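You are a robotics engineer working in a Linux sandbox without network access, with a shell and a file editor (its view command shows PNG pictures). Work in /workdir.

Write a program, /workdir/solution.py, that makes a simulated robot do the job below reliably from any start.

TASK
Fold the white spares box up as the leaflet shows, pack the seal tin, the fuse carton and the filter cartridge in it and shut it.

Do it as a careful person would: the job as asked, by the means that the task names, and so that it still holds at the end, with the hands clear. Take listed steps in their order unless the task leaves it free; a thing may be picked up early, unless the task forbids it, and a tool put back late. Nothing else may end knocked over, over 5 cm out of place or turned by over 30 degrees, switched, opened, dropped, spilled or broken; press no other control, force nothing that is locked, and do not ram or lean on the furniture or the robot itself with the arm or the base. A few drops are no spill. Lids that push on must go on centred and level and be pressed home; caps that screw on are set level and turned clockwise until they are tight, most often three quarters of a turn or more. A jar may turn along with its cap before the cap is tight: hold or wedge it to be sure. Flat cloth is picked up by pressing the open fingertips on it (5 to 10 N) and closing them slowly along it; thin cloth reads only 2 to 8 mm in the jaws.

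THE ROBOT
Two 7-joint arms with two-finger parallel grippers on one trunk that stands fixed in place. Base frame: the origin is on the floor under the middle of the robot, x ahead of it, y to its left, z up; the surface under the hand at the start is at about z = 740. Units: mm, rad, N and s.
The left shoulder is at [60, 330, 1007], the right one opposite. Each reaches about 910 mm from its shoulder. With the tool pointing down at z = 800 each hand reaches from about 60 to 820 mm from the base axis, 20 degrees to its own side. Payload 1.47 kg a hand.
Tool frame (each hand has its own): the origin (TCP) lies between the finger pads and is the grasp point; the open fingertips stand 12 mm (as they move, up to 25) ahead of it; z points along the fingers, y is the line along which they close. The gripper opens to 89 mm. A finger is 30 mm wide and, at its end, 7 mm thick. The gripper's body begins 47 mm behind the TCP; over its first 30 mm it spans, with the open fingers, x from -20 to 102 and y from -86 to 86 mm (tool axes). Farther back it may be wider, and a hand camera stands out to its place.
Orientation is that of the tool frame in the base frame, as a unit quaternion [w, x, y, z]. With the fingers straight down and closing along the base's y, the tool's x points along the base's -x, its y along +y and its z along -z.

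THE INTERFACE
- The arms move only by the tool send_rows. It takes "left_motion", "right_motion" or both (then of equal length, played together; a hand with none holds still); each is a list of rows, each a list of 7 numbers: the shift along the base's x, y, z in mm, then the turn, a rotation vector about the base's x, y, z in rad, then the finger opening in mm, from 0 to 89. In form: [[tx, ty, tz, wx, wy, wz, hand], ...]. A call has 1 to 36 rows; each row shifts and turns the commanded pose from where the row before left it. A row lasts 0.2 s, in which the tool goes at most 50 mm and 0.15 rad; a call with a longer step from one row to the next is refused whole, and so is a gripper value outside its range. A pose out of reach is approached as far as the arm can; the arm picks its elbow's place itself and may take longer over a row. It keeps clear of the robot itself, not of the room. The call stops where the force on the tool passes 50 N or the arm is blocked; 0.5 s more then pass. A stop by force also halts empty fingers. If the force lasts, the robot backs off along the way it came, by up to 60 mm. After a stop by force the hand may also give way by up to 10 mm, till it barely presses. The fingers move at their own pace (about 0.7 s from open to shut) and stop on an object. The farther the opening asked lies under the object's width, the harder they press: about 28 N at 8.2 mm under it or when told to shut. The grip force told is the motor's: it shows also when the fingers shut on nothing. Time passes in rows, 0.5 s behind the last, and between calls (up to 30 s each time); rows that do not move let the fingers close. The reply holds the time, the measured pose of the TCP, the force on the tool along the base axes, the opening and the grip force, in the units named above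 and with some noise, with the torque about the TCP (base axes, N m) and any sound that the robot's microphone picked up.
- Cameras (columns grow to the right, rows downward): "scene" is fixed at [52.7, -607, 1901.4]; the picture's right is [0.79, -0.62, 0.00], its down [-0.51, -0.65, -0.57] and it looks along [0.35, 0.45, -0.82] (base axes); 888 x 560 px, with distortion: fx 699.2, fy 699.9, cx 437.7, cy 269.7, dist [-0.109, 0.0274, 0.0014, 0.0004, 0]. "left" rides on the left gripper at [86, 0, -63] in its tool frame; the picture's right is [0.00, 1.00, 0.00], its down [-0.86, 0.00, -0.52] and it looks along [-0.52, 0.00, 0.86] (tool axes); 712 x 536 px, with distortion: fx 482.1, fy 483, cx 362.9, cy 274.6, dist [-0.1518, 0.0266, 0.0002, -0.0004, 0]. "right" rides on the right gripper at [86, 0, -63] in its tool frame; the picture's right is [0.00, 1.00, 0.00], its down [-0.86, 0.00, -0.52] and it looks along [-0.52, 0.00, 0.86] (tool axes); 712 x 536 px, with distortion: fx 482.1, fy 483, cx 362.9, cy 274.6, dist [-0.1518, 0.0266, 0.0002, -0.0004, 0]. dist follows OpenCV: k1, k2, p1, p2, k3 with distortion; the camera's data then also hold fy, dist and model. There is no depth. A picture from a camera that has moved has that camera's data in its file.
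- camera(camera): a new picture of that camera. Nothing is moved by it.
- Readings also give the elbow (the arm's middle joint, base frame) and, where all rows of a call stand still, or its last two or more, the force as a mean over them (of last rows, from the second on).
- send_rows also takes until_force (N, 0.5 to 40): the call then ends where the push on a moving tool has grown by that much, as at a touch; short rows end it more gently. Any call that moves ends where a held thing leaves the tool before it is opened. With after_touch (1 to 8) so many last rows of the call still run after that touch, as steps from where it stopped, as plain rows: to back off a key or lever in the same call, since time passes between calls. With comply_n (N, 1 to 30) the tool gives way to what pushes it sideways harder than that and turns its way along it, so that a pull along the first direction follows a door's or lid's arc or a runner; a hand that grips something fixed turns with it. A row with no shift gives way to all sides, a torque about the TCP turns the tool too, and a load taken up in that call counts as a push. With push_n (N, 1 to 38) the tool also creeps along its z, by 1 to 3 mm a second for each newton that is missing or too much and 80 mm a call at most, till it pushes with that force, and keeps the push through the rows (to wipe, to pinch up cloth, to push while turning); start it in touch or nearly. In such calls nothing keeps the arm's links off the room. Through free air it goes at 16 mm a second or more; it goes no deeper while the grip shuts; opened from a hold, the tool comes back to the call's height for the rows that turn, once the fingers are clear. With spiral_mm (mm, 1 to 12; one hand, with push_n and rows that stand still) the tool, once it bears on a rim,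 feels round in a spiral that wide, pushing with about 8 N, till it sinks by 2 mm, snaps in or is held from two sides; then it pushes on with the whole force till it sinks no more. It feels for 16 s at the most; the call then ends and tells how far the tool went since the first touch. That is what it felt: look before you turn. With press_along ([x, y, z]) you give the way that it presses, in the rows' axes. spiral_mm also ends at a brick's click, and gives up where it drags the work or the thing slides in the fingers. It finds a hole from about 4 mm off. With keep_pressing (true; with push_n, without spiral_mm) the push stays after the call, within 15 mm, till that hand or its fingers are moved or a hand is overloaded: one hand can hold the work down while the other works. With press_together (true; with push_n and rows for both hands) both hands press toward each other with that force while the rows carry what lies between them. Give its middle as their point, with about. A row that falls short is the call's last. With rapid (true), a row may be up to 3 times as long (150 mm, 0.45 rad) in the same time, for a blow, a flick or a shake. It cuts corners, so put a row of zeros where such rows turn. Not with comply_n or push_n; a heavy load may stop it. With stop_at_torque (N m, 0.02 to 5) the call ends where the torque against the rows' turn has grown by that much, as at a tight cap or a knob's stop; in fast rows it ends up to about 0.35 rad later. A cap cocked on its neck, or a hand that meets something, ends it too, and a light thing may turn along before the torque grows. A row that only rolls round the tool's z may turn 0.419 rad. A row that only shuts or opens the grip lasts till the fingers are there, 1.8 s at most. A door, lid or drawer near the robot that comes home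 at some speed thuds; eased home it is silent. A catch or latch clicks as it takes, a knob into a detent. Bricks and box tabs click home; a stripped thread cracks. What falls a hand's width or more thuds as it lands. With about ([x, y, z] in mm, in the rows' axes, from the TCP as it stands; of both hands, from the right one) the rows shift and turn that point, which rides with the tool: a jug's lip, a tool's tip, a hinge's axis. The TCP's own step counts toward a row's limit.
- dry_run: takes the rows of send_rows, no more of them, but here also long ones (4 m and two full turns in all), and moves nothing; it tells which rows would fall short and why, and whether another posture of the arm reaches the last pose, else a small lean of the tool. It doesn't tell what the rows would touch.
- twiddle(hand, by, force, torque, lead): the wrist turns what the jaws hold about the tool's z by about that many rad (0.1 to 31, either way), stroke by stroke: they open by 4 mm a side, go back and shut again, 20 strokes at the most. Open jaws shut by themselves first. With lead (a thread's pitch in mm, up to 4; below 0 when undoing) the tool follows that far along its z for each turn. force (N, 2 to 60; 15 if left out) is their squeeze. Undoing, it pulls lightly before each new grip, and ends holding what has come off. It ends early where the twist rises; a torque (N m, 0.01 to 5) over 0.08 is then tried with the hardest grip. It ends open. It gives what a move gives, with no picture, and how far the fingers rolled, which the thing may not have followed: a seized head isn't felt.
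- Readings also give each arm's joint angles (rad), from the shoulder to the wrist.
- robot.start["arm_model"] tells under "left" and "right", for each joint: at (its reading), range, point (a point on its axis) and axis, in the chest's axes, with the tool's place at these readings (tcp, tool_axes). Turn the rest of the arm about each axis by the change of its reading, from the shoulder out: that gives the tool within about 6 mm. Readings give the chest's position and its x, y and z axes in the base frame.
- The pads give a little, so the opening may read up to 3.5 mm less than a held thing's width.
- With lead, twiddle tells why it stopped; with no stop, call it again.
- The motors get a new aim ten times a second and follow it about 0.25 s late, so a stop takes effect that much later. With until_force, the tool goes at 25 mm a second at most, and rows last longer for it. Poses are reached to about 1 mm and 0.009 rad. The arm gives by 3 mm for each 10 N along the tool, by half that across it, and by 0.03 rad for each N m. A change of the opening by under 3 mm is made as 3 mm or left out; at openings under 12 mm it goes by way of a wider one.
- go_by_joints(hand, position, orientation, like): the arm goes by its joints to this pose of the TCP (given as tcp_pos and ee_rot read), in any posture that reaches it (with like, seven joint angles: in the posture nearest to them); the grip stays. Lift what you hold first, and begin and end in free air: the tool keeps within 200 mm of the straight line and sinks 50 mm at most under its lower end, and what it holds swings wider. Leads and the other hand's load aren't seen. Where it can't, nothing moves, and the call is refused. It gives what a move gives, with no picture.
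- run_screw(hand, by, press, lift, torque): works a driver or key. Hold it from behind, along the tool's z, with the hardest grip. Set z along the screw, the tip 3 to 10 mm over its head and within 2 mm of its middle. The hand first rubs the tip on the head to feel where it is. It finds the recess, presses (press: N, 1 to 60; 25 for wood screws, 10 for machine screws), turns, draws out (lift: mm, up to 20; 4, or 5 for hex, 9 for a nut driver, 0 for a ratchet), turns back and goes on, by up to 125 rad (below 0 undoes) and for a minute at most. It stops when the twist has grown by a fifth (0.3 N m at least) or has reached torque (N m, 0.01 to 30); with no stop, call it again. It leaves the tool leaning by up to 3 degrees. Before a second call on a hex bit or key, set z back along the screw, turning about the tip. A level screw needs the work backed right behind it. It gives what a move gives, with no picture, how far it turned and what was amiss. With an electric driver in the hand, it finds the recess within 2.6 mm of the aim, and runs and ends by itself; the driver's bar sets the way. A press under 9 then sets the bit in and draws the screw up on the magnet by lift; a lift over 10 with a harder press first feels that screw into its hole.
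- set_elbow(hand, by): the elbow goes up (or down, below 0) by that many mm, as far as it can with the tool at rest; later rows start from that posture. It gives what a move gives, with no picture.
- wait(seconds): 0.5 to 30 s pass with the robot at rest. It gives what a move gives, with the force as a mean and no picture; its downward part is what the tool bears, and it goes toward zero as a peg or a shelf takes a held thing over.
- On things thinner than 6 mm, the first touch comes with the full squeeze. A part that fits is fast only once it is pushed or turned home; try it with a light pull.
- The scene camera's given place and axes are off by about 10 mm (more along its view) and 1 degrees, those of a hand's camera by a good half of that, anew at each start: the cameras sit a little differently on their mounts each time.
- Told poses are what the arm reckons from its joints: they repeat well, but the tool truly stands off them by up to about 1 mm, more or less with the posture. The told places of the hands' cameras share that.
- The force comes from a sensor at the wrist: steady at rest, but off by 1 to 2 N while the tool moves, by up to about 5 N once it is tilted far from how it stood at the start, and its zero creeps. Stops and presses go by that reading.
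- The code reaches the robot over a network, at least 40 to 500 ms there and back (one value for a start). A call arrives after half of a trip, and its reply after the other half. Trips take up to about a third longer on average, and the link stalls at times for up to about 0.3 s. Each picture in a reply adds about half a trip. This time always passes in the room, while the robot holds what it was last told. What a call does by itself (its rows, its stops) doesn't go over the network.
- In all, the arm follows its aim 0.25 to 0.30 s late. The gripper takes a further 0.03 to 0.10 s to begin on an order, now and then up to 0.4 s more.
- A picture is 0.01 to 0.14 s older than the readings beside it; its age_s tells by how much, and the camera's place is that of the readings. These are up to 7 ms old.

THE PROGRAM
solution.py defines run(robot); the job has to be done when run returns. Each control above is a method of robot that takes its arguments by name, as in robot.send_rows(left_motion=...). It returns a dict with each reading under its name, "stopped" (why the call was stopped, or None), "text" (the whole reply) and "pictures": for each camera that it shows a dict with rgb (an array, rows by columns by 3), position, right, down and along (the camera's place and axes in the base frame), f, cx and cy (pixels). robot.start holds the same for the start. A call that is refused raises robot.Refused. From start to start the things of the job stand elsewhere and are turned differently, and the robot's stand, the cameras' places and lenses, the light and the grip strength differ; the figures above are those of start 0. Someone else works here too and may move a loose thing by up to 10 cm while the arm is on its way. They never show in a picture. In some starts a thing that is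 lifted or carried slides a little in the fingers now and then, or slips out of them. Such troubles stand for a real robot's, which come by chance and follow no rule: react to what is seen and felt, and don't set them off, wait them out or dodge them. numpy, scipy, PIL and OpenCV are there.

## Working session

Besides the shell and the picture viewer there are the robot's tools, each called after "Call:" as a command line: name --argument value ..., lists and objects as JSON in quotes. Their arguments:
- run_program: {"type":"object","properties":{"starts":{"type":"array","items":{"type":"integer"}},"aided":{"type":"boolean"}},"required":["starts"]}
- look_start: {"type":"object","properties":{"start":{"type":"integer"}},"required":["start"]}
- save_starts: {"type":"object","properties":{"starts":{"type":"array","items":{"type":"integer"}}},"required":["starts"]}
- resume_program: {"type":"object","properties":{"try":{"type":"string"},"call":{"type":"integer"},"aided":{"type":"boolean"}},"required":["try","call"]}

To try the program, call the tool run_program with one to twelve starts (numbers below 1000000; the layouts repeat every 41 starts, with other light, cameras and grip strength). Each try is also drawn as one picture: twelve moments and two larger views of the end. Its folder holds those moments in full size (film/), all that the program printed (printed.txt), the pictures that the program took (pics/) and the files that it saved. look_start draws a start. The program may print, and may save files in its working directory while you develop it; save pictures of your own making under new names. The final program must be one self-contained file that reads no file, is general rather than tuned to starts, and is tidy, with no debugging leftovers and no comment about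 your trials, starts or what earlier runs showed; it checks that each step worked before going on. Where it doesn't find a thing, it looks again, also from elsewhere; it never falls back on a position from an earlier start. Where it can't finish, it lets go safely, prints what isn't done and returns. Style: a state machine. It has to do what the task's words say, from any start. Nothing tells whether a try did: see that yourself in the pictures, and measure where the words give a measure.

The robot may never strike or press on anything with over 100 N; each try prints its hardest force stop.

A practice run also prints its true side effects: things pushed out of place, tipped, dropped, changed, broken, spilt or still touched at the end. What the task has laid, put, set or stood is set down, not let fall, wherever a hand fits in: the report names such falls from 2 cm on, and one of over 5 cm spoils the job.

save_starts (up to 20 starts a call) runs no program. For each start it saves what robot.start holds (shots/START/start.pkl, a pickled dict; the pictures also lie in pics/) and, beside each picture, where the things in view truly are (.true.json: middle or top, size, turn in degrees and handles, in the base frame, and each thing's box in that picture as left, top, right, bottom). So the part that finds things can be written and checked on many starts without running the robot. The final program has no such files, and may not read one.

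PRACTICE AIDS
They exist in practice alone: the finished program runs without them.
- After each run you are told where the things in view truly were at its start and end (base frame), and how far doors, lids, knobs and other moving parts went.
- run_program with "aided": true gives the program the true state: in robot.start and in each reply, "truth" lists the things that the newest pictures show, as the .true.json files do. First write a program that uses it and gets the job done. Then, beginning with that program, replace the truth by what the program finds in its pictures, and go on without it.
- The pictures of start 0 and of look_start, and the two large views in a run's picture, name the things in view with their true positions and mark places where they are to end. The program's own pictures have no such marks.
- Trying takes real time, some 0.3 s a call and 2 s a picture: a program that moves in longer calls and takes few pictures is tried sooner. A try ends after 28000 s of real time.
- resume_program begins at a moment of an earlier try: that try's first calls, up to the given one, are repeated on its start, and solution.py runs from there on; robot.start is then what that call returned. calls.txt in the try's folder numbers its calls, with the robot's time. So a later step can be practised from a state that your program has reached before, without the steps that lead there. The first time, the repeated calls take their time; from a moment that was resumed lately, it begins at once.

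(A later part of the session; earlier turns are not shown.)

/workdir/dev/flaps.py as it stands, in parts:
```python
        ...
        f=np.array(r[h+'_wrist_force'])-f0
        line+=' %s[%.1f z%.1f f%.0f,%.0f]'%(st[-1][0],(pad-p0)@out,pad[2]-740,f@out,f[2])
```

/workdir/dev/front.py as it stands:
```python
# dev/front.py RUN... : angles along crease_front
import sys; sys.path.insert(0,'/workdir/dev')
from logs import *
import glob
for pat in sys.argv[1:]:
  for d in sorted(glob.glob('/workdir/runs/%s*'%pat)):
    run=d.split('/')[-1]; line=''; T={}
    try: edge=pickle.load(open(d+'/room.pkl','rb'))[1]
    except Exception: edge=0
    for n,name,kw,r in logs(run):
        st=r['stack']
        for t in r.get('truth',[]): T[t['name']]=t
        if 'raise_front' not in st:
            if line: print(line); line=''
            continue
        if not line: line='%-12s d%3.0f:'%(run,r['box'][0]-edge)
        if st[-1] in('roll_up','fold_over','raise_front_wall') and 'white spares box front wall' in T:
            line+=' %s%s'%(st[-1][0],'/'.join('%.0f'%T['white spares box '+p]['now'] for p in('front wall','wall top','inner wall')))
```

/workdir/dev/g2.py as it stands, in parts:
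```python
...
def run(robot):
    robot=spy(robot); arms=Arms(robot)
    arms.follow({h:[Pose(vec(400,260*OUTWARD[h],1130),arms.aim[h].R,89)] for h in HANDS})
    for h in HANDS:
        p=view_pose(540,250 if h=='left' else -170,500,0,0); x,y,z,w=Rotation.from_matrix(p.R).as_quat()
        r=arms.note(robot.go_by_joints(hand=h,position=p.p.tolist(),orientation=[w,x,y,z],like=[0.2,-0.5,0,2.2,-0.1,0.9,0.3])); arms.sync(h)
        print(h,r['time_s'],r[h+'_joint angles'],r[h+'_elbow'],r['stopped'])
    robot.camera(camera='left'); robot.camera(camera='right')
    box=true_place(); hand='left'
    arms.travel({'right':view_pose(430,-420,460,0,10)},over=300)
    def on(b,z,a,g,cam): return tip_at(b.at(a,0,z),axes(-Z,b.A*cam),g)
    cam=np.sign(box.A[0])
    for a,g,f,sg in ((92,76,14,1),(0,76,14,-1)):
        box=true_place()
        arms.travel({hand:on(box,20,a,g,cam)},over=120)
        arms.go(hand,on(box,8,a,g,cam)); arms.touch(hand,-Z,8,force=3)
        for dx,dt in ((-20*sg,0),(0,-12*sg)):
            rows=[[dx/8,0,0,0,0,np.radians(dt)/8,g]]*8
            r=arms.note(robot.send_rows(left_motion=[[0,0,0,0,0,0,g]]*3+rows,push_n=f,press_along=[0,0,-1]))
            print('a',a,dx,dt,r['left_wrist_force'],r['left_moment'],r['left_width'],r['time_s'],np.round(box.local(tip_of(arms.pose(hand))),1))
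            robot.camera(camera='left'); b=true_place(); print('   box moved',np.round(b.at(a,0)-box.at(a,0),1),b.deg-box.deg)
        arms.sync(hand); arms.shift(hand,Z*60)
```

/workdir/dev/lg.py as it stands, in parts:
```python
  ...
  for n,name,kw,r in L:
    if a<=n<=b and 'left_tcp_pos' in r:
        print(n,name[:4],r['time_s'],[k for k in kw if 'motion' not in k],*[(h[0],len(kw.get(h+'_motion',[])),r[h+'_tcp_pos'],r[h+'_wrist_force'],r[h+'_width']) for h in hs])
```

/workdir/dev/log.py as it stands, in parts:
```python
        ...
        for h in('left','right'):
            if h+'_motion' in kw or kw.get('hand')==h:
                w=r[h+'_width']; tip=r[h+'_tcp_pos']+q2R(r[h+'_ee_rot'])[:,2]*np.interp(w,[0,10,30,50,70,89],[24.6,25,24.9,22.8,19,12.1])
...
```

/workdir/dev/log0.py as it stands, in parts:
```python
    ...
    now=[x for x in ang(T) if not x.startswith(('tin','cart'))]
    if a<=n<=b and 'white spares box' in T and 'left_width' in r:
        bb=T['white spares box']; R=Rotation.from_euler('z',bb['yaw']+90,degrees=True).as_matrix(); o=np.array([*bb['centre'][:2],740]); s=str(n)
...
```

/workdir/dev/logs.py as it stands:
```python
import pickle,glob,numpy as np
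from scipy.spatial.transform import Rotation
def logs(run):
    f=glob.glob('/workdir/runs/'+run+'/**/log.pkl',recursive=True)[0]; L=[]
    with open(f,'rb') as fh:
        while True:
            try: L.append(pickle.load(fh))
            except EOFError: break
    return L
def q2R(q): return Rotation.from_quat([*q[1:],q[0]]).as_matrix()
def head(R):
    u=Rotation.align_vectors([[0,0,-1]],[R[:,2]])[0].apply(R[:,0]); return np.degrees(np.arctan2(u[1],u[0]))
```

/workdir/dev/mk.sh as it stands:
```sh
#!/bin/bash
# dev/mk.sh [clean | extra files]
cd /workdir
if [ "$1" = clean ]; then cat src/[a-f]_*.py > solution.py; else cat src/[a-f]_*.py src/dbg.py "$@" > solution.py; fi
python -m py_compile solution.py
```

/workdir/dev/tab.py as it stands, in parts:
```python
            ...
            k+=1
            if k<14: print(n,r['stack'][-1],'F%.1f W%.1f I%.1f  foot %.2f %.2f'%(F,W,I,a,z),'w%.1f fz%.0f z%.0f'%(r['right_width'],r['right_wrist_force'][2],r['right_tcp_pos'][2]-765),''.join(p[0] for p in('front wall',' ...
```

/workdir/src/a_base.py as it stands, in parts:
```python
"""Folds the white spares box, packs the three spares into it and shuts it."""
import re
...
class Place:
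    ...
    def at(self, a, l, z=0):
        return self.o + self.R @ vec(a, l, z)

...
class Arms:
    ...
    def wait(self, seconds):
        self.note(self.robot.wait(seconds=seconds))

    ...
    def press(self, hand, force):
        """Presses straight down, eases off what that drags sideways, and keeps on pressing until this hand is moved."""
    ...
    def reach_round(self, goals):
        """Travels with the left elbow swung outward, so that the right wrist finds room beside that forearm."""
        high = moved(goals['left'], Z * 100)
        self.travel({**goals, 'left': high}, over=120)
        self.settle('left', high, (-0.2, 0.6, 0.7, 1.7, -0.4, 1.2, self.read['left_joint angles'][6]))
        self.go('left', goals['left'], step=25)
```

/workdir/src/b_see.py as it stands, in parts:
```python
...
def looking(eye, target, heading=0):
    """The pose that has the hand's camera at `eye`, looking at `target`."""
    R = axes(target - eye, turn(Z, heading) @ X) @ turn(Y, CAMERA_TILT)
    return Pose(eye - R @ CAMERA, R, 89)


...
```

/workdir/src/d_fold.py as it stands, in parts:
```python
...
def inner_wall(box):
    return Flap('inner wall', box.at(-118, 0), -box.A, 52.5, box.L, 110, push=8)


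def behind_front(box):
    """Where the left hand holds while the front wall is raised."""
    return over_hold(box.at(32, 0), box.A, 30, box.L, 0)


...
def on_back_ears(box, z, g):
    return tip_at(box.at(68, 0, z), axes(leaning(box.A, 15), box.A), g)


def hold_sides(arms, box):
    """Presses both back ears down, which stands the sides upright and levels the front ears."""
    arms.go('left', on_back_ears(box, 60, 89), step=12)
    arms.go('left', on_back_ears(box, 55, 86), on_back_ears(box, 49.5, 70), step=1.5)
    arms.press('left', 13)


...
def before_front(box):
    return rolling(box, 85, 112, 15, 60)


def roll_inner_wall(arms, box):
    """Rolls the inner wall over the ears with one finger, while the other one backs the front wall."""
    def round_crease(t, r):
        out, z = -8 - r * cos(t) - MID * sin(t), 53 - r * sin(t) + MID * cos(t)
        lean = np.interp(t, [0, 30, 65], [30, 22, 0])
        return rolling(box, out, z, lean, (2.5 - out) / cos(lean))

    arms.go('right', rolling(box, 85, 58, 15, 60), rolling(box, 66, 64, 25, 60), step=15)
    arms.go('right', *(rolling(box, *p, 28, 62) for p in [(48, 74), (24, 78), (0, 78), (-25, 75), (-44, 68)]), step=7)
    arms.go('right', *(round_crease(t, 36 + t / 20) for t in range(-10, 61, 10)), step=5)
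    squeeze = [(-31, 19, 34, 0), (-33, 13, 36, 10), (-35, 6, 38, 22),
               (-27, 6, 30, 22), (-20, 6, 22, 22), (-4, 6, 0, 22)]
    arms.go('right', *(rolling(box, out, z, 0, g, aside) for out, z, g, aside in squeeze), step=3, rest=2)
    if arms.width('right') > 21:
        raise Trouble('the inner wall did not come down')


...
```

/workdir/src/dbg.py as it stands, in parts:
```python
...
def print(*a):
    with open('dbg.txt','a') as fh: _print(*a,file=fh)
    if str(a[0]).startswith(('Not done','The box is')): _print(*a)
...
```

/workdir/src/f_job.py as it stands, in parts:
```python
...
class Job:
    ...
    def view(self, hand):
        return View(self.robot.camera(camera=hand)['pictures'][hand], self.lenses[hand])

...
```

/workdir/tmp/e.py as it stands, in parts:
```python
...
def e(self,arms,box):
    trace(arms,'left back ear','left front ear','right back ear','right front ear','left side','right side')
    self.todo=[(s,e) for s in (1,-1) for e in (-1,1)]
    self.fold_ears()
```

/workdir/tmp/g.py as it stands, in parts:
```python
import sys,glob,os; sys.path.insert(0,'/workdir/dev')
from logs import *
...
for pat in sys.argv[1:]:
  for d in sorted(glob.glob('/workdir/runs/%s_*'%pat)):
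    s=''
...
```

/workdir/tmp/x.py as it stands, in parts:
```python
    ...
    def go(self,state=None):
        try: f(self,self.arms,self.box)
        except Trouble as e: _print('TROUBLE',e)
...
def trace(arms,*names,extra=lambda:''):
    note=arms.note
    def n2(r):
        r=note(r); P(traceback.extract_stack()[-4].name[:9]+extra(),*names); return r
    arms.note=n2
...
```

```bash
cd /workdir && cat > dev/roll.py <<'E'
# dev/roll.py NNN... : front wall / wall top / inner wall along roll_front
import sys,glob,os; sys.path.insert(0,'/workdir/dev')
from logs import *
for pat in sys.argv[1:]:
  for d in sorted(glob.glob('/workdir/runs/%s_*'%pat)):
    T={}; s=''; k=0
    for n,name,kw,r in logs(os.path.basename(d)):
        for t in r.get('truth',[]): T[t['name']]=t
        st=r['stack']
        if name=='camera': continue
        g=lambda *e:'/'.join('%.0f'%T['white spares box '+p]['now'] for p in e)
        if st and st[-1]=='roll_inner_wall':
            if r['stopped']: continue
            k+=1
            if k>4: break
            R=Rotation.from_euler('z',r['box'][2],degrees=True).as_matrix(); f=np.array(r['right_wrist_force'])@R
            b=(np.array(T['white spares box']['centre'])-[*r['box'][:2],0])@R
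            s+=' | %-10s'%g('front wall','wall top','inner wall')+' s%s'%g('left side','right side')+(' e%s'%g('left back ear','right back ear') if k<3 else ' f%.0f,%.0f'%(f[0],f[2]))+' a%.0f'%b[0]+(' w%.0f'%r['right_width'] if k==4 else '')
    print('%-12s'%os.path.basename(d).replace('start',''),s)
E
python dev/roll.py 088 090 091 094
```

```text
088_1         | 38/33/12   s92/92 e85/84 a-1 | 90/57/18   s92/92 e86/87 a-1 | 90/90/54   s92/92 f2,2 a1 | 90/70/110  s92/90 f-2,0 a-0 w9
088_14        | 38/32/10   s92/92 e83/83 a-1 | 90/58/15   s92/92 e86/86 a-1 | 90/75/71   s92/92 f2,0 a1 | 90/70/111  s89/92 f2,0 a3 w9
088_15        | 39/33/13   s92/92 e82/81 a-2 | 90/54/19   s92/92 e86/86 a-2 | 90/70/74   s92/92 f-2,5 a-1 | 90/68/112  s92/91 f1,-0 a2 w10
088_26        | 40/30/16   s92/92 e82/81 a-1 | 90/52/24   s92/92 e84/84 a-1 | 90/71/77   s92/92 f-2,6 a-1 | 90/70/110  s92/92 f-1,-0 a-0 w9
088_27        | 38/35/10   s92/92 e80/80 a-2 | 90/58/16   s92/92 e84/84 a-2 | 90/95/49   s92/92 f-1,3 a-1 | 90/70/110  s91/92 f-1,-0 a-1 w9
088_28        | 39/10/29   s92/92 e79/80 a-3 | 90/23/54   s92/92 e83/86 a-3 | 90/25/119  s92/92 f-1,3 a-2 | 91/44/128  s92/92 f-3,-0 a-4 w15
088_29        | 40/34/9    s92/92 e81/80 a-1 | 90/61/14   s92/92 e88/88 a-1 | 88/97/47   s92/92 f-3,5 a-1 | 90/70/110  s92/92 f-2,1 a0 w9
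088_65        | 37/35/7    s92/92 e80/81 a-2 | 90/61/12   s92/92 e86/86 a-2 | 88/97/48   s92/92 f-1,4 a-1 | 90/70/110  s91/92 f-2,4 a-1 w10
090_17        | 37/16/25   s92/92 e79/81 a-2 | 90/32/45   s92/92 e83/86 a-2 | 90/55/92   s92/92 f0,4 a-2 | 91/56/123  s92/92 f1,0 a-1 w9
090_28        | 39/12/28   s92/92 e81/80 a-3 | 90/25/52   s90/92 e87/85 a-3 | 89/29/116  s90/92 f-1,3 a-2 | 91/51/125  s91/92 f-3,-0 a-2 w12
090_29        | 38/32/11   s92/92 e82/82 a0 | 90/57/17   s91/92 e89/88 a0 | 90/98/45   s91/92 f0,5 a1 | 90/71/110  s91/92 f-1,4 a1 w9
090_43        | 38/35/9    s92/92 e78/79 a-1 | 90/60/14   s92/92 e79/82 a-1 | 88/98/45   s92/92 f-0,4 a-1 | 90/70/110  s92/92 f-3,1 a-1 w10
090_46        | 36/29/13   s92/92 e80/82 a-2 | 90/54/22   s92/92 e83/84 a-2 | 90/69/75   s92/92 f-2,5 a-2 | 90/69/111  s92/92 f3,-0 a3 w9
090_60        | 40/37/6    s92/92 e80/79 a-1 | 90/63/10   s92/92 e85/82 a-1 | 90/98/43   s92/90 f-1,5 a-1 | 90/70/110  s92/90 f-3,2 a-0 w9
090_62        | 37/26/15   s92/92 e82/80 a-1 | 90/49/25   s92/92 e84/81 a-1 | 90/68/78   s92/92 f-2,5 a-1 | 90/66/113  s92/92 f-1,-0 a1 w9
090_65        | 38/11/29   s92/92 e81/81 a-2 | 90/24/53   s92/92 e85/86 a-2 | 88/27/121  s92/92 f-2,4 a-2 | 91/42/129  s92/92 f1,0 a-4 w16
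091_123       | 36/37/9    s92/92 e80/81 a0 | 90/59/14   s92/92 e84/85 a0 | 88/97/47   s92/92 f1,3 a0 | 90/70/110  s92/92 f-2,2 a-2 w10
091_130       | 37/34/10   s92/92 e79/81 a-1 | 90/58/15   s92/92 e82/85 a-1 | 89/98/46   s92/92 f-0,5 a-1 | 90/70/110  s92/92 f-1,2 a-1 w10
091_170       | 38/37/8    s92/92 e82/82 a-0 | 90/59/13   s92/92 e85/85 a-0 | 88/98/46   s92/92 f-1,5 a-0 | 90/70/110  s92/92 f-2,2 a-1 w10
091_208       | 38/37/6    s92/92 e81/79 a0 | 90/62/10   s92/92 e88/84 a0 | 88/98/47   s92/92 f-1,5 a0 | 90/70/110  s92/92 f-2,4 a0 w9
091_258       | 38/32/13   s92/92 e80/80 a-1 | 90/55/19   s92/92 e85/85 a-1 | 90/94/50   s92/92 f-2,4 a-1 | 90/70/110  s90/92 f-1,1 a-1 w10
091_296       | 36/32/12   s92/92 e82/82 a-1 | 90/56/18   s91/92 e88/88 a-1 | 88/98/47   s92/92 f2,4 a0 | 90/70/110  s92/92 f-0,0 a-2 w9
091_339       | 39/11/30   s92/92 e84/83 a0 | 90/22/54   s92/92 e88/89 a0 | 88/24/122  s92/92 f-1,1 a0 | 91/54/124  s92/92 f-2,-0 a-1 w10
091_385       | 38/32/14   s92/92 e81/83 a-2 | 90/55/21   s92/90 e82/87 a-2 | 89/98/45   s92/90 f-1,5 a-1 | 90/70/110  s92/90 f-3,3 a-1 w9
091_430       | 38/23/18   s92/92 e83/82 a-1 | 90/44/30   s92/92 e86/86 a-1 | 90/67/79   s92/92 f-3,5 a-0 | 90/66/114  s92/92 f1,-1 a2 w9
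091_473       | 38/31/12   s92/92 e79/82 a-1 | 90/54/19   s92/92 e81/87 a-1 | 88/96/50   s92/92 f-1,5 a-1 | 90/70/110  s92/90 f-2,5 a-2 w10
091_505       | 39/9/31    s92/92 e82/81 a-0 | 90/20/56   s92/90 e83/86 a-0 | 88/21/124  s92/90 f-1,3 a-0 | 91/58/122  s90/92 f-2,-1 a-0 w9
091_543       | 36/35/9    s92/92 e77/80 a-0 | 90/60/15   s92/92 e78/86 a-0 | 89/98/44   s92/92 f1,3 a-0 | 90/70/110  s92/92 f-4,3 a-1 w9
094_208       | 38/10/30   s92/92 e84/83 a-0 | 90/22/55   s92/92 e88/87 a-0 | 88/24/122  s90/92 f0,3 a1 | 91/56/123  s91/92 f-2,0 a-0 w9
094_339       | 38/9/32    s92/92 e86/84 a-1 | 91/19/57   s81/82 e92/92 a1 | 89/20/108  s83/83 f-1,22 a2 | 90/45/116  s86/86 f3,8 a0 w23
094_505       | 39/12/30   s92/92 e88/88 a0 | 90/23/52   s90/92 e90/90 a0 | 88/25/122  s91/92 f2,1 a0 | 91/57/123  s91/92 f-2,-0 a-2 w9
094_543       | 38/33/10   s92/92 e82/84 a-1 | 90/58/16   s92/92 e86/86 a-1 | 89/96/47   s92/92 f-1,4 a-0 | 90/70/110  s91/92 f-3,1 a-1 w9
094_602       | 38/22/25   s92/92 e85/85 a-2 | 90/38/38   s92/92 e88/88 a-2 | 90/65/80   s92/92 f-2,5 a-2 | 90/60/119  s92/92 f3,-1 a1 w9
094_617       | 38/36/8    s92/92 e85/85 a-0 | 90/61/13   s92/92 e90/89 a1 | 88/98/46   s92/92 f0,5 a1 | 90/70/110  s92/90 f-2,2 a-0 w9
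094_673       | 38/37/10   s90/92 e87/86 a-2 | 90/59/15   s90/92 e88/86 a-2 | 90/98/45   s90/92 f-2,4 a-2 | 90/70/110  s90/92 f-2,3 a0 w9
094_702       | 39/9/42    s92/92 e85/85 a-2 | 90/15/65   s92/92 e86/87 a-2 | 89/20/128  s92/92 f1,3 a2 | 91/29/134  s92/91 f-2,0 a-6 w22
094_745       | 38/32/12   s92/92 e85/85 a-1 | 90/57/19   s92/92 e87/87 a-1 | 89/83/64   s92/92 f-1,4 a-1 | 90/70/110  s89/92 f0,0 a1 w9
094_788       | 38/14/26   s92/92 e84/84 a-1 | 90/28/47   s91/92 e90/89 a-1 | 87/38/110  s91/92 f1,1 a1 | 91/57/122  s91/92 f-2,-0 a0 w9
```

```bash
cd /workdir && sed -i "s/if h+'_motion' in kw or kw.get('hand')==h:/if h+'_motion' in kw or kw.get('hand')==h or len(sys.argv)>4:/" dev/log.py && python dev/log.py 094_start339 165 171 both | cut -c1-220; python dev/log.py 094_start702 143 150 both | cut -c1-220; cat > tmp/g.py <<'E'
import sys,glob,os; sys.path.insert(0,'/workdir/dev')
from logs import *
for pat in sys.argv[1:]:
  for d in sorted(glob.glob('/workdir/runs/%s_*'%pat)):
    T={}; s=''; k=0
    for n,name,kw,r in logs(os.path.basename(d)):
        st=r['stack']
        if name=='camera': continue
        if st and (st[-1]=='roll_inner_wall' or 'hold_sides' in st):
            k+=1
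            if k>7: break
            if k<3: continue
            R=Rotation.from_euler('z',r['box'][2],degrees=True).as_matrix(); f=np.array(r['left_wrist_force'])@R
            w=r['left_width']; tip=(r['left_tcp_pos']+q2R(r['left_ee_rot'])[:,2]*np.interp(w,[0,10,30,50,70,89],[24.6,25,24.9,22.8,19,12.1])-[*r['box'][:2],740])@R
            s+=' | %.1f,%.1f f%.0f,%.0f w%.0f'%(tip[0],tip[2],f[0],f[2],w)
    print('%-8s'%os.path.basename(d).replace('start',''),s)
E
python tmp/g.py 091 094
```

```text
165 t333 roll_front.hold_sides |l 68,-0,61 f=-0,0,1 w88.9 |r -180,-24,105 f=-0,-0,0 w60.0   | 
166 t340 roll_front.hold_sides |l 68,-0,50 f=-0,-0,2 w67.3 |r -181,-24,105 f=-0,-0,0 w60.0   | FW=39 LBE=86 LS=86 RS=86
167 t342 hold_sides.press |l 69,-1,44 f=0,0,8 w68.8 |r -181,-24,105 f=-0,-0,0 w60.0   | FW=38 LBE=84 LFE=88 LS=92 RBE=83 RFE=88 RS=92
168 t344 roll_front.roll_inner_wall |l 70,-2,38 f=-0,-0,9 w69.9 |r -159,-25,52 f=-0,-0,0 w60.0   | LBE=86 RBE=84
169 t348 roll_front.roll_inner_wall |l 69,-1,28 f=-0,-0,5 w72.6 |r -50,-25,54 f=-2,-0,2 w63.1   | FW=91 IW=57 LBE=92 LFE=92 LS=81 RBE=92 RFE=92 RS=82 WT=19 @496,40,1
170 t351 roll_front.roll_inner_wall |l 68,-1,26 f=-0,-2,3 w71.8 |r -48,-25,32 f=-1,-5,22 w36.9   | FW=89 IW=108 LBE=93 LFE=90 LS=83 RBE=94 RFE=90 RS=83 WT=20 @497,40,1
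171 t355 roll_front.roll_inner_wall |l 68,-0,26 f=-0,-1,1 w71.8 |r -58,-24,16 f=3,1,8 w22.8   | FW=90 IW=116 LBE=92 LS=86 RBE=92 RS=86 WT=45 @495,41,0
143 t272 roll_front.hold_sides |l 68,0,60 f=0,0,1 w88.9 |r -181,-24,104 f=-0,-0,-0 w60.5   | 
144 t283 roll_front.hold_sides |l 68,0,50 f=0,0,1 w68.0 |r -181,-24,104 f=0,0,-0 w60.5   | FW=40 LS=86 RBE=87 RS=83
145 t284 hold_sides.press |l 70,-0,43 f=0,1,7 w69.5 |r -181,-24,104 f=0,-0,0 w60.5   | FW=39 LBE=82 LFE=88 LS=92 RBE=84 RS=89
146 t287 roll_front.roll_inner_wall |l 71,-1,30 f=1,1,8 w72.4 |r -159,-25,52 f=-0,-0,-0 w60.5   | LBE=85 RBE=85 RFE=88 RS=92
147 t291 roll_front.roll_inner_wall |l 70,-1,28 f=0,1,7 w72.4 |r -50,-26,54 f=-1,-0,1 w63.4   | FW=90 IW=65 LBE=86 LFE=90 RBE=87 RFE=90 WT=15
148 t295 roll_front.roll_inner_wall |l 70,-1,28 f=1,0,6 w72.4 |r -52,-26,20 f=-0,1,1 w29.5 STOP  | FW=89 IW=128 LBE=90 RBE=90 WT=20 @492,101,-1
149 t296 roll_front.roll_inner_wall |l 70,-1,28 f=1,0,6 w72.4 |r -52,-26,20 f=1,-1,3 w29.5   | 
150 t299 roll_front.roll_inner_wall |l 69,-0,27 f=1,1,5 w71.6 |r -64,-24,10 f=-2,-1,0 w22.0   | FW=91 IW=134 LBE=84 RBE=84 RS=91 WT=29 @484,99,-2
091_123   | 69.2,44.0 f0,7 w72 | 70.8,37.0 f0,11 w72 | 70.0,30.6 f0,8 w74 | 69.7,29.6 f0,7 w73 | 69.7,29.6 f1,7 w73
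091_130   | 70.5,44.0 f0,7 w70 | 70.7,36.6 f-0,9 w73 | 70.5,31.1 f0,9 w73 | 70.3,30.7 f0,8 w73 | 70.1,30.0 f0,7 w73
091_170   | 70.4,42.8 f1,7 w70 | 72.1,34.0 f1,10 w74 | 71.2,29.4 f2,7 w75 | 70.5,28.9 f0,6 w75 | 69.9,26.7 f1,3 w74
091_208   | 69.0,43.0 f-1,5 w71 | 71.2,37.0 f-0,10 w73 | 69.3,29.7 f-1,7 w73 | 69.1,29.5 f-1,6 w73 | 69.3,28.9 f-1,5 w72
091_258   | 70.0,44.0 f0,7 w70 | 71.6,36.5 f1,10 w73 | 70.3,30.1 f0,7 w73 | 70.2,29.7 f0,7 w73 | 69.3,28.3 f0,4 w72
091_296   | 69.3,41.9 f1,5 w70 | 71.4,35.7 f1,11 w72 | 69.9,28.2 f1,5 w72 | 69.9,27.7 f1,4 w72 | 69.4,27.1 f2,3 w72
091_339   | 69.0,44.2 f-1,7 w71 | 70.2,36.4 f0,10 w71 | 69.2,30.2 f-0,7 w73 | 69.2,30.0 f0,6 w73 | 69.3,30.0 f0,6 w73
091_385   | 69.6,42.6 f0,7 w68 | 69.8,36.2 f0,9 w70 | 68.8,27.8 f-0,7 w70 | 69.5,26.9 f-0,6 w69 | 69.3,26.7 f-0,6 w69
091_430   | 69.6,43.3 f1,6 w70 | 71.5,34.2 f1,9 w73 | 70.4,30.0 f2,6 w73 | 69.7,29.3 f0,6 w73 | 69.0,26.8 f0,4 w73
091_473   | 69.4,44.2 f-1,9 w68 | 70.9,38.9 f-0,10 w70 | 70.1,29.8 f-1,8 w73 | 69.8,29.6 f-1,8 w73 | 69.0,28.1 f-0,5 w72
091_505   | 70.9,42.9 f0,7 w70 | 71.3,33.9 f-0,9 w73 | 71.3,26.8 f0,6 w72 | 71.2,26.6 f0,6 w72 | 70.4,25.3 f1,3 w72
091_543   | 70.3,43.4 f-0,5 w72 | 71.5,38.2 f0,11 w74 | 70.6,30.9 f0,8 w75 | 70.0,30.4 f0,7 w75 | 69.7,29.7 f1,6 w74
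094_208   | 69.8,42.1 f-1,4 w72 | 71.3,35.4 f-0,9 w73 | 69.9,28.7 f-1,6 w74 | 69.7,27.3 f-1,3 w74 | 69.7,27.0 f-0,3 w74
094_339   | 69.2,43.6 f0,8 w69 | 70.0,37.8 f-0,9 w70 | 68.9,28.2 f-0,5 w73 | 67.8,26.5 f-0,3 w72 | 68.3,25.6 f-0,1 w72
094_505   | 69.0,42.7 f-0,6 w70 | 69.5,29.3 f0,6 w73 | 68.1,27.5 f0,4 w73 | 67.8,27.2 f0,4 w73 | 67.8,26.9 f1,3 w72
094_543   | 69.7,43.8 f-0,8 w72 | 71.0,37.5 f-0,9 w73 | 71.1,30.3 f1,7 w74 | 70.2,29.6 f-0,7 w74 | 69.8,27.7 f0,4 w73
094_602   | 69.0,44.7 f0,7 w72 | 69.0,38.7 f0,9 w73 | 68.6,31.0 f0,7 w74 | 68.7,30.3 f0,7 w74 | 68.6,29.6 f0,6 w74
094_617   | 69.3,43.1 f-0,5 w72 | 70.4,36.4 f-0,8 w73 | 69.4,28.9 f-0,6 w74 | 69.4,28.7 f-1,6 w74 | 68.7,27.6 f-0,4 w74
094_673   | 70.2,42.4 f0,7 w70 | 69.7,28.0 f1,5 w73 | 69.2,27.4 f0,5 w73 | 69.2,27.2 f1,4 w73 | 69.1,26.6 f0,4 w73
094_702   | 69.9,43.0 f0,7 w70 | 70.8,29.8 f1,8 w72 | 69.8,28.4 f0,7 w72 | 69.7,28.0 f1,6 w72 | 69.7,28.0 f1,6 w72
094_745   | 69.4,44.4 f-1,7 w70 | 70.4,35.4 f0,8 w72 | 70.1,30.9 f-0,7 w73 | 70.1,30.8 f-0,6 w73 | 69.3,29.4 f0,4 w73
094_788   | 69.0,43.2 f0,6 w70 | 70.1,33.2 f-0,9 w72 | 68.5,27.9 f0,5 w72 | 68.4,27.5 f-0,4 w72 | 68.3,27.2 f0,4 w72
```

```bash
cd /workdir && cat > tmp/e.py <<'E'
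@only
def e(self,arms,box):
    arms.reach_round({'right': looking(box.at(-110,-60,130),box.at(65,0,35)), 'left': on_back_ears(box, 80, 89)})
    trace(arms,'left back ear','right back ear','left side','right side','back wall')
    arms.go('left', on_back_ears(box, 60, 89), step=12)
    arms.go('left', on_back_ears(box, 55, 86), on_back_ears(box, 49.5, 70), step=1.5)
    self.view('right')
    arms.press('left', 13)
    self.view('right')
    for i in range(4): arms.wait(1)
    self.view('right'); self.view('left')
E
X="tmp/x.py tmp/e.py" python dev/res.py 094_start339 160 roll_front
```

```text
(no output)
```

Call:
resume_program --try "094_start339" --call 160 --aided true

```text
start 339: the program ran to its end; ended at 337 s after 4 calls; force stops 0; side effects: spares box inner is still touched; picture: runs/095_start339/film.png
truly, at the start (base frame, mm): white spares box middle [446.0, 20.0, 741.0], turned -85.0 degrees; seal tin middle [605.0, -186.0, 750.0], turned -36.0 degrees; white spares box inside top [447.0, 20.0, 743.0], turned -85.0 degrees; fuse carton middle [450.0, -268.0, 750.0], turned -65.0 degrees; filter cartridge middle [529.0, -254.0, 750.0], turned 173.0 degrees; white spares box left side middle [437.0, 127.0, 741.0], turned to -0.0 degrees (shut 90.0, open 0.0); white spares box back wall middle [538.0, 28.0, 741.0], turned to -0.0 degrees (shut 90.0, open 0.0); white spares box left back ear middle [528.0, 135.0, 741.0], turned to 0.0 degrees (shut 90.0, open 0.0); white spares box front wall middle [354.0, 12.0, 741.0], turned to -0.0 degrees (shut 90.0, open 0.0); white spares box left front ear middle [344.0, 119.0, 741.0], turned to -0.0 degrees (shut 90.0, open 0.0); white spares box wall top middle [325.0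, 10.0, 741.0], turned to -0.0 degrees (shut 90.0, open 0.0); white spares box right side middle [455.0, -87.0, 741.0], turned to -0.0 degrees (shut 90.0, open 0.0); white spares box right back ear middle [546.0, -79.0, 741.0], turned to 0.0 degrees (shut 90.0, open 0.0); white spares box lid middle [624.0, 36.0, 741.0], turned to -0.0 degrees (shut 90.0, open 0.0); white spares box inner wall middle [297.0, 7.0, 741.0], turned to -0.0 degrees (shut 90.0, open 0.0); white spares box left lid wing middle [619.0, 131.0, 741.0], turned to 0.0 degrees (shut 90.0, open 0.0)
truly, at the end (base frame, mm): white spares box middle [558.0, 47.0, 742.0], turned -92.0 degrees; seal tin middle [605.0, -186.0, 750.0], turned -36.0 degrees; white spares box inside top [560.0, 47.0, 744.0], turned -92.0 degrees; fuse carton middle [450.0, -268.0, 750.0], turned -65.0 degrees; filter cartridge middle [529.0, -254.0, 750.0], turned 173.0 degrees; white spares box inner wall middle [419.0, 53.0, 774.0], turned to 28.2 degrees (shut 90.0, open 0.0); white spares box right front ear middle [484.0, -9.0, 772.0], turned to 73.3 degrees (shut 90.0, open 0.0); white spares box wall top middle [439.0, 52.0, 754.0], turned to 6.6 degrees (shut 90.0, open 0.0); white spares box front wall middle [467.0, 51.0, 747.0], turned to 13.6 degrees (shut 90.0, open 0.0); white spares box left front ear middle [492.0, 109.0, 773.0], turned to 80.4 degrees (shut 90.0, open 0.0); white spares box right side middle [554.0, -40.0, 767.0], turned to 77.7 degrees (shut 90.0, open 0.0); white spares box left side middle [562.0, 134.0, 767.0], turned to 76.3 degrees (shut 90.0, open 0.0); white spares box right back ear middle [621.0, -15.0, 774.0], turned to 84.5 degrees (shut 90.0, open 0.0); white spares box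 left back ear middle [626.0, 104.0, 774.0], turned to 84.6 degrees (shut 90.0, open 0.0); white spares box back wall middle [650.0, 43.0, 743.0], turned to -0.8 degrees (shut 90.0, open 0.0); white spares box lid middle [737.0, 39.0, 742.0], turned to -0.0 degrees (shut 90.0, open 0.0)
truly, parts that move: white spares box left side turns from 90 (shut) to 0 (open) degrees: -0 at the start, -0 to 145.6 on the way, 76.3 at the end; white spares box back wall turns from 90 (shut) to 0 (open) degrees: -0 at the start, -1.3 to 0.3 on the way, -0.8 at the end; white spares box left back ear turns from 90 (shut) to 0 (open) degrees: 0 at the start, -23.5 to 164.5 on the way, 84.6 at the end; white spares box front wall turns from 90 (shut) to 0 (open) degrees: -0 at the start, -0 to 86.1 on the way, 13.6 at the end; white spares box left front ear turns from 90 (shut) to 0 (open) degrees: -0 at the start, -23.5 to 154.4 on the way, 80.4 at the end; white spares box wall top turns from 90 (shut) to 0 (open) degrees: -0 at the start, -0 to 22.1 on the way, 6.6 at the end; white spares box right side turns from 90 (shut) to 0 (open) degrees: -0 at the start, -0 to 145 on the way, 77.7 at the end; white spares box right back ear turns from 90 (shut) to 0 (open) degrees: 0 at the start, -21.8 to 164.2 on the way, 84.5 at the end
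TROUBLE the right hand cannot reach there
```

```bash
cd /workdir && cut -c1-220 runs/095_start339/dbg.txt; ls runs/095_start339/pics | tail; cat dev/rv.py
```

```text
193_right.json
193_right.png
# helpers to replay a run's pictures
import sys,pickle; sys.path.insert(0,'/workdir/dev')
from data import *
exec(''.join(open(f).read() for f in sorted(glob.glob('/workdir/src/[a-f]_*.py'))))
def state(run,n):
    fs=sorted(glob.glob('/workdir/runs/%s/state_*.pkl'%run)); f=[f for f in fs if int(f[-7:-4])<=n] or fs[:1]
    return pickle.load(open(f[-1],'rb'))
def lenses(run,n=999):
    L={h:Lens() for h in HANDS}
    for h,(fix,gain) in state(run,n)['lens'].items(): L[h].fix,L[h].gain=fix,gain
    return L
def views(run,*ns):
    L=lenses(run); out=[]
    for n in ns:
        fs=[f for f in sorted(glob.glob('/workdir/runs/%s/pics/*.png'%run),key=lambda f:int(f.split('/')[-1].split('_')[0])) if '/000_' not in f]
        f=fs[len(fs)-len(cams(run))+[c[0] for c in cams(run)].index(n)]
        out.append(View(load(f),L[f.split('_')[-1][:-4]]))
    return out
from functools import lru_cache
@lru_cache
def cams(run):
    return [(n,kw['camera'],r['stack'],r['box']) for n,name,kw,r in logs(run) if name=='camera']
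def px(v,P):
    x,y,_=np.moveaxis(v.sights(P),-1,0); k1,k2,p1,p2,k3=v.dist; r2=x*x+y*y; rad=1+r2*(k1+r2*k2)
    return np.stack([v.focal[0]*x*rad+v.centre[0],v.focal[1]*y*rad+v.centre[1]],-1)[r2<1.7]
def draw(v,*sets):
    im=v.rgb.clip(0,255).astype(np.uint8).copy()
    for P,c in sets:
        for q in px(v,P): cv2.circle(im,(int(round(q[0])),int(round(q[1]))),2,c,-1)
    return im
def save(ims,cols=2,scale=1.0,f='/workdir/tmp/a.png'):
    ims=list(ims); ims+=[ims[0]*0]*(-len(ims)%cols)
    W=np.vstack([np.hstack(ims[i:i+cols]) for i in range(0,len(ims),cols)])
    cv2.imwrite(f,cv2.resize(W,None,fx=scale,fy=scale,interpolation=cv2.INTER_AREA)[...,::-1])cut: runs/095_start339/dbg.txt: No such file or directory
```

```bash
cd /workdir && cat > tmp/e.py <<'E'
@only
def e(self,arms,box):
    arms.reach_round({'right': before_front(box), 'left': on_back_ears(box, 80, 89)})
    trace(arms,'left back ear','right back ear','left side','right side','back wall')
    arms.go('left', on_back_ears(box, 60, 89), step=12)
    arms.go('left', on_back_ears(box, 55, 86), on_back_ears(box, 49.5, 70), step=1.5)
    self.view('left')
    arms.press('left', 13)
    self.view('left')
    for i in range(4): arms.wait(1)
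    self.view('left'); self.view('right')
E
X="tmp/x.py tmp/e.py" python dev/res.py 094_start339 160 roll_front
```

```text
(no output)
```

Call:
resume_program --try "094_start339" --call 160 --aided true

```text
start 339: the program ran to its end; ended at 355 s after 14 calls; force stops 0; side effects: spares box right back ear is still touched; spares box left back ear is still touched; picture: runs/096_start339/film.png
truly, at the start (base frame, mm): white spares box middle [446.0, 20.0, 741.0], turned -85.0 degrees; seal tin middle [605.0, -186.0, 750.0], turned -36.0 degrees; white spares box inside top [447.0, 20.0, 743.0], turned -85.0 degrees; fuse carton middle [450.0, -268.0, 750.0], turned -65.0 degrees; filter cartridge middle [529.0, -254.0, 750.0], turned 173.0 degrees; white spares box left side middle [437.0, 127.0, 741.0], turned to -0.0 degrees (shut 90.0, open 0.0); white spares box back wall middle [538.0, 28.0, 741.0], turned to -0.0 degrees (shut 90.0, open 0.0); white spares box left back ear middle [528.0, 135.0, 741.0], turned to 0.0 degrees (shut 90.0, open 0.0); white spares box front wall middle [354.0, 12.0, 741.0], turned to -0.0 degrees (shut 90.0, open 0.0); white spares box left front ear middle [344.0, 119.0, 741.0], turned to -0.0 degrees (shut 90.0, open 0.0); white spares box wall top middle [325.0, 10.0, 741.0], turned to -0.0 degrees (shut 90.0, open 0.0); white spares box right side middle [455.0, -87.0, 741.0], turned to -0.0 degrees (shut 90.0, open 0.0); white spares box right back ear middle [546.0, -79.0, 741.0], turned to 0.0 degrees (shut 90.0, open 0.0); white spares box lid middle [624.0, 36.0, 741.0], turned to -0.0 degrees (shut 90.0, open 0.0); white spares box inner wall middle [297.0, 7.0, 741.0], turned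 to -0.0 degrees (shut 90.0, open 0.0); white spares box left lid wing middle [619.0, 131.0, 741.0], turned to 0.0 degrees (shut 90.0, open 0.0)
truly, at the end (base frame, mm): white spares box middle [494.0, 40.0, 741.0], turned -89.0 degrees; seal tin middle [605.0, -186.0, 750.0], turned -36.0 degrees; white spares box inside top [496.0, 40.0, 743.0], turned -89.0 degrees; fuse carton middle [450.0, -268.0, 750.0], turned -65.0 degrees; filter cartridge middle [529.0, -254.0, 750.0], turned 173.0 degrees; white spares box back wall middle [587.0, 41.0, 741.0], turned to 0.1 degrees (shut 90.0, open 0.0); white spares box right back ear middle [559.0, -12.0, 766.0], turned to 88.5 degrees (shut 90.0, open 0.0); white spares box left back ear middle [558.0, 93.0, 766.0], turned to 88.2 degrees (shut 90.0, open 0.0); white spares box inner wall middle [378.0, 39.0, 803.0], turned to 32.5 degrees (shut 90.0, open 0.0); white spares box right side middle [495.0, -41.0, 767.0], turned to 92.0 degrees (shut 90.0, open 0.0); white spares box left side middle [494.0, 121.0, 767.0], turned to 92.0 degrees (shut 90.0, open 0.0); white spares box lid middle [674.0, 42.0, 742.0], turned to -0.0 degrees (shut 90.0, open 0.0); white spares box wall top middle [385.0, 39.0, 775.0], turned to 8.8 degrees (shut 90.0, open 0.0); white spares box front wall middle [408.0, 39.0, 757.0], turned to 38.0 degrees (shut 90.0, open 0.0); white spares box right front ear middle [431.0, -12.0, 766.0], turned to 88.3 degrees (shut 90.0, open 0.0); white spares box left front ear middle [430.0, 91.0, 766.0], turned to 88.3 degrees (shut 90.0, open 0.0)
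truly, parts that move: white spares box left side turns from 90 (shut) to 0 (open) degrees: -0 at the start, -0 to 92 on the way, 92 at the end; white spares box back wall turns from 90 (shut) to 0 (open) degrees: -0 at the start, -0 to 0.1 on the way, 0.1 at the end; white spares box left back ear turns from 90 (shut) to 0 (open) degrees: 0 at the start, 0 to 88.2 on the way, 88.2 at the end; white spares box front wall turns from 90 (shut) to 0 (open) degrees: -0 at the start, -0 to 40 on the way, 38 at the end; white spares box left front ear turns from 90 (shut) to 0 (open) degrees: -0 at the start, -0 to 88.3 on the way, 88.3 at the end; white spares box wall top turns from 90 (shut) to 0 (open) degrees: -0 at the start, -0 to 8.8 on the way, 8.8 at the end; white spares box right side turns from 90 (shut) to 0 (open) degrees: -0 at the start, -0 to 92 on the way, 92 at the end; white spares box right back ear turns from 90 (shut) to 0 (open) degrees: 0 at the start, 0 to 88.5 on the way, 88.5 at the end
```

```bash
cd /workdir && cut -c1-220 runs/096_start339/dbg.txt; ls runs/096_start339/pics/*.png | tail -4; python - <<'E'
import cv2,glob,numpy as np
fs=sorted(glob.glob('/workdir/runs/096_start339/pics/*.png'))[-4:]
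ims=[cv2.imread(f) for f in fs]
cv2.imwrite('/workdir/tmp/a.png',np.vstack([np.hstack(ims[:2]),np.hstack(ims[2:])]))
E
```

```text
#4 go LBE=84.8 RBE=84.8 LS=76.3 RS=76.2 BW=0.0 |l 67.8,-0.1,59.8 f=-0,-0,1 w88.9 |r -180.4,-24.3,105.2 f=-0,-0,1 w59.3 box -0.6,-0.5,0.7 tilt 0 
#5 go LBE=84.2 RBE=84.2 LS=84.3 RS=85.0 BW=0.0 |l 68.3,-0.4,50.5 f=-0,-1,3 w69.2 |r -180.4,-24.3,105.2 f=-0,-0,1 w59.3 box -0.6,-0.5,0.7 tilt 0 
#7 go LBE=83.5 RBE=83.3 LS=91.8 RS=92.0 BW=0.0 |l 69.0,-0.6,43.8 f=0,-1,6 w70.7 |r -180.5,-24.3,105.2 f=-0,-0,1 w59.3 box -0.6,-0.5,0.7 tilt 0 
#9 go LBE=85.1 RBE=84.7 LS=92.0 RS=92.0 BW=0.1 |l 70.3,-1.5,36.6 f=0,0,9 w71.8 |r -180.5,-24.3,105.2 f=-0,-0,1 w59.3 box -0.6,-0.5,0.7 tilt 0 
#10 go LBE=88.2 RBE=88.4 LS=92.0 RS=92.0 BW=0.1 |l 69.5,-1.4,30.0 f=0,-0,8 w71.8 |r -180.5,-24.3,105.2 f=-0,-0,1 w59.3 box -0.6,-0.5,0.7 tilt 0 
#11 go LBE=88.2 RBE=88.4 LS=92.0 RS=92.0 BW=0.1 |l 69.5,-1.4,30.0 f=0,-0,8 w71.8 |r -180.5,-24.3,105.2 f=-0,-0,1 w59.3 box -0.6,-0.5,0.7 tilt 0 
#12 go LBE=88.2 RBE=88.4 LS=92.0 RS=92.0 BW=0.1 |l 69.5,-1.4,30.0 f=0,-1,8 w71.8 |r -180.5,-24.3,105.2 f=-0,-0,0 w59.3 box -0.6,-0.5,0.7 tilt 0 
runs/096_start339/pics/201_left.png
runs/096_start339/pics/203_left.png
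runs/096_start339/pics/208_left.png
runs/096_start339/pics/209_right.png
```

View /workdir/tmp/a.png

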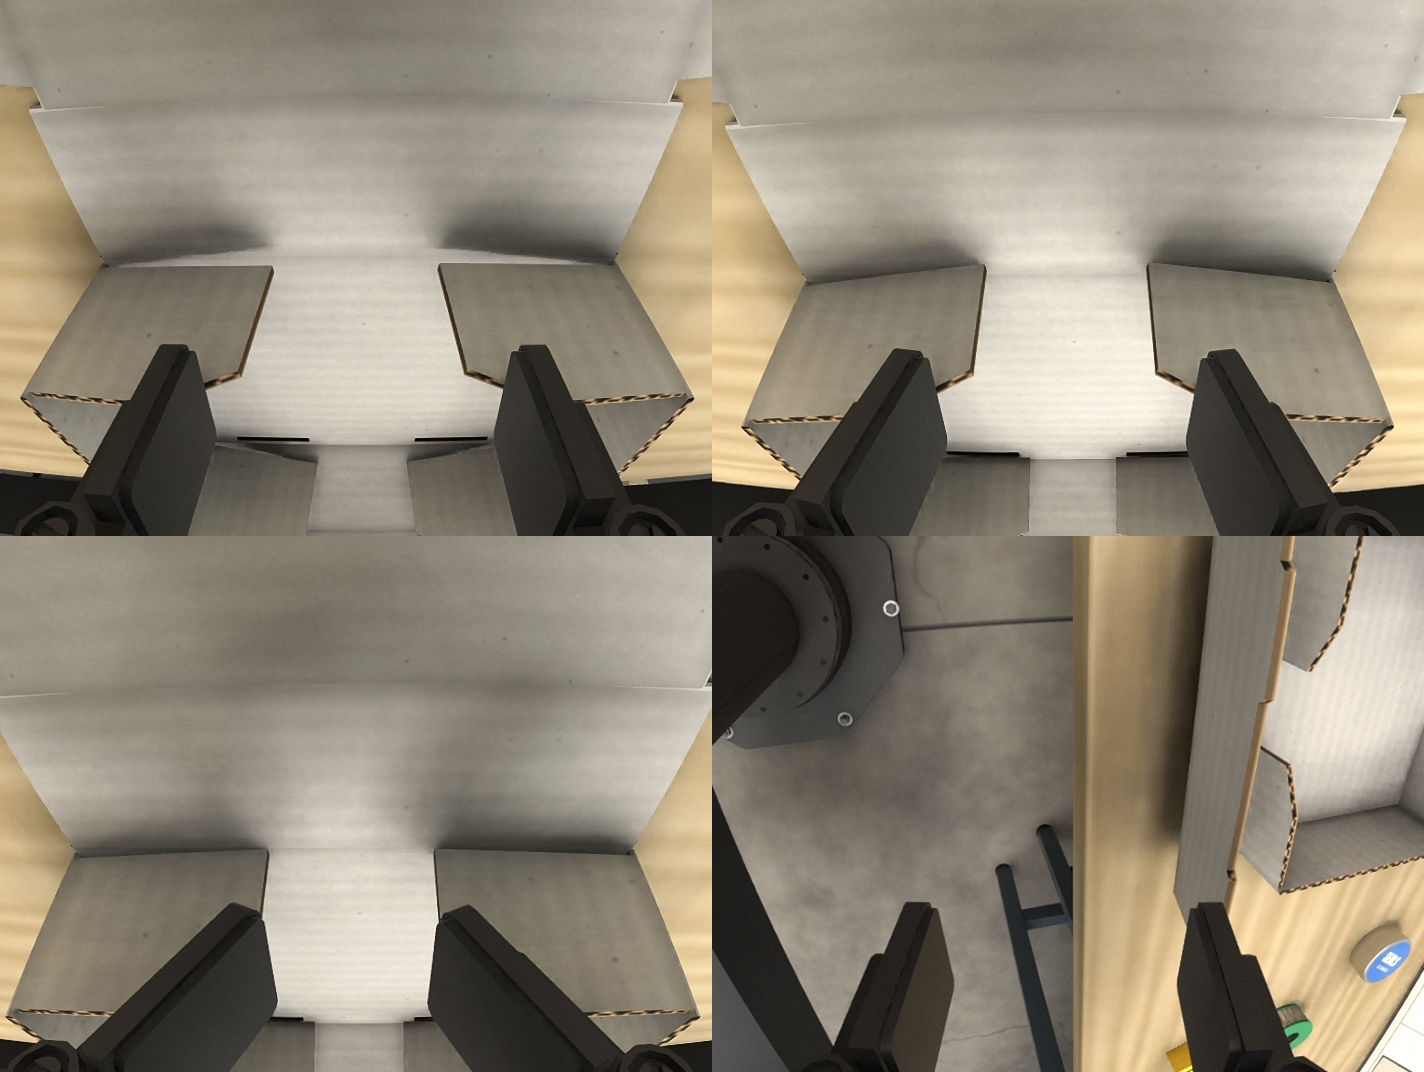

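```bash
cd /workdir && python dev/front.py 090 091 094 | cut -c1-200
```

```text
090_start17  d192: r-0/20/25 f-0/4/7 f42/15/11 r7/31/32 r1/32/38 r48/19/25 f7/22/37 f86/16/25 r40/16/25
090_start28  d155: r3/2/2 r-0/21/27 f0/5/9 f43/13/12 r7/27/39 r-0/27/47 r48/14/28 f6/18/45 f88/12/28 r41/12/28
090_start29  d155: r3/2/2 r-0/23/27 f0/6/9 f16/73/25 r3/54/17 r-0/56/18 r47/36/11 f17/39/12 f87/32/11 r41/32/11
090_start43  d199: r-0/22/23 f-0/5/6 f12/78/21 r2/58/14 r-0/60/14 r49/37/9 f19/39/10 f87/35/9 r41/35/9
090_start46  d191: r-0/21/23 f-0/4/6 f41/16/11 r7/34/28 r-0/42/28 r47/31/13 f11/38/16 f86/29/13 r40/29/13
090_start60  d147: r-0/26/18 f0/8/4 f9/82/15 r1/60/10 r-0/62/10 r47/40/6 f20/41/6 f87/37/6 r43/37/6
090_start62  d190: r-0/20/25 f-0/4/7 f40/18/11 r6/36/28 r-0/40/30 r47/27/15 f4/39/22 f86/26/15 r40/26/15
090_start65  d194: r-0/19/27 f-0/4/8 f43/13/12 r7/26/39 r1/26/46 r49/14/29 f6/17/45 f88/12/29 r41/11/29
091_start123 d194: r-0/20/21 f-0/5/5 f10/73/22 r2/52/13 r-0/54/14 r44/38/9 f19/37/9 f82/37/9 r39/37/9
091_start130 d189: r-0/22/23 f-0/5/6 f11/74/22 r3/54/15 r-0/56/16 r44/41/10 f16/38/10 f85/34/10 r40/34/10
091_start170 d196: r-0/21/22 f-0/5/6 f13/73/20 r2/56/13 r-0/56/14 r45/38/9 f19/38/9 f83/37/9 r40/37/8
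091_start208 d152: r3/2/2 r12/19/15 f0/5/2 f40/23/6 r6/45/17 r-0/52/17 r47/38/6 f16/43/6 f85/37/6 r40/37/6
091_start258 d244: r-0/20/26 f-0/5/8 f10/72/29 r1/53/19 r-0/54/20 r47/36/13 f20/36/13 f86/32/13 r41/32/13
091_start296 d146: r3/2/1 r-0/21/26 f0/5/8 f11/70/27 r2/51/18 r-0/53/20 r46/34/12 f16/39/14 f86/32/12 r40/32/12
091_start339 d140: r3/2/2 r-0/22/28 f-0/6/10 f44/12/12 r7/25/39 r0/25/48 r49/13/30 f7/15/45 f86/11/30 r41/11/30
091_start385 d213: r-0/20/25 f0/4/7 f10/69/31 r2/50/20 r-0/51/22 r44/37/14 f16/36/15 f85/32/14 r40/32/14
091_start430 d198: r-0/22/23 f0/5/6 f42/15/12 r6/34/30 r1/37/33 r47/25/18 f12/31/23 f86/24/18 r40/23/18
091_start473 d154: r3/2/1 r-0/20/28 f0/5/9 f13/69/27 r3/51/19 r-0/54/21 r48/33/12 f17/37/13 f86/32/12 r40/31/12
091_start505 d192: r-0/18/27 f-0/3/8 f42/12/14 r6/23/41 r2/23/47 r48/11/31 f10/13/44 f84/10/31 r41/9/31
091_start543 d190: r-0/20/23 f0/4/6 f12/74/21 r2/55/14 r-0/56/15 r46/36/9 f17/39/10 f85/35/9 r40/35/9
094_start208 d153: r3/2/1 r-0/19/29 f-0/5/10 f44/11/13 r7/24/40 r1/24/48 r50/12/30 f9/15/45 f87/10/30 r41/10/30
094_start339 d142: r3/2/2 r8/17/24 f-0/4/9 f43/11/14 r8/22/42 r1/22/50 r47/11/33 f8/12/46 f86/9/33 r41/9/32
094_start505 d187: r-0/20/26 f0/4/7 f43/13/12 r7/26/38 r1/26/44 r49/14/30 f13/15/40 f86/12/30 r41/12/30
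094_start543 d194: r-0/20/25 f-0/4/7 f13/74/23 r2/55/16 r-0/56/16 r48/35/10 f17/40/11 f88/33/10 r41/33/10
094_start602 d153: r3/2/2 r-0/17/34 f0/3/12 f14/52/54 r2/36/38 r-0/37/41 r48/24/25 f18/26/28 f89/22/25 r42/22/25
094_start617 d192: r-0/23/22 f0/6/5 f9/80/21 r2/57/13 r-0/59/14 r45/40/9 f16/43/9 f86/36/9 r41/36/8
094_start673 d193: r-0/21/23 f-0/5/6 f10/77/23 r1/56/14 r-0/57/15 r43/44/10 f19/38/10 f85/37/10 r40/37/10
094_start702 d187: r-0/18/28 f0/3/8 f12/24/84 r1/13/65 r0/13/64 r50/11/42 f20/9/43 f88/9/42 r41/9/42
094_start745 d190: r-0/21/25 f-0/5/7 f11/72/27 r2/53/18 r-0/54/19 r45/42/12 f14/40/14 f87/32/12 r41/32/12
094_start788 d153: r3/2/1 r-0/22/27 f0/6/9 f44/14/11 r6/31/37 r-0/31/44 r48/17/26 f6/21/41 f88/14/26 r41/14/26
```

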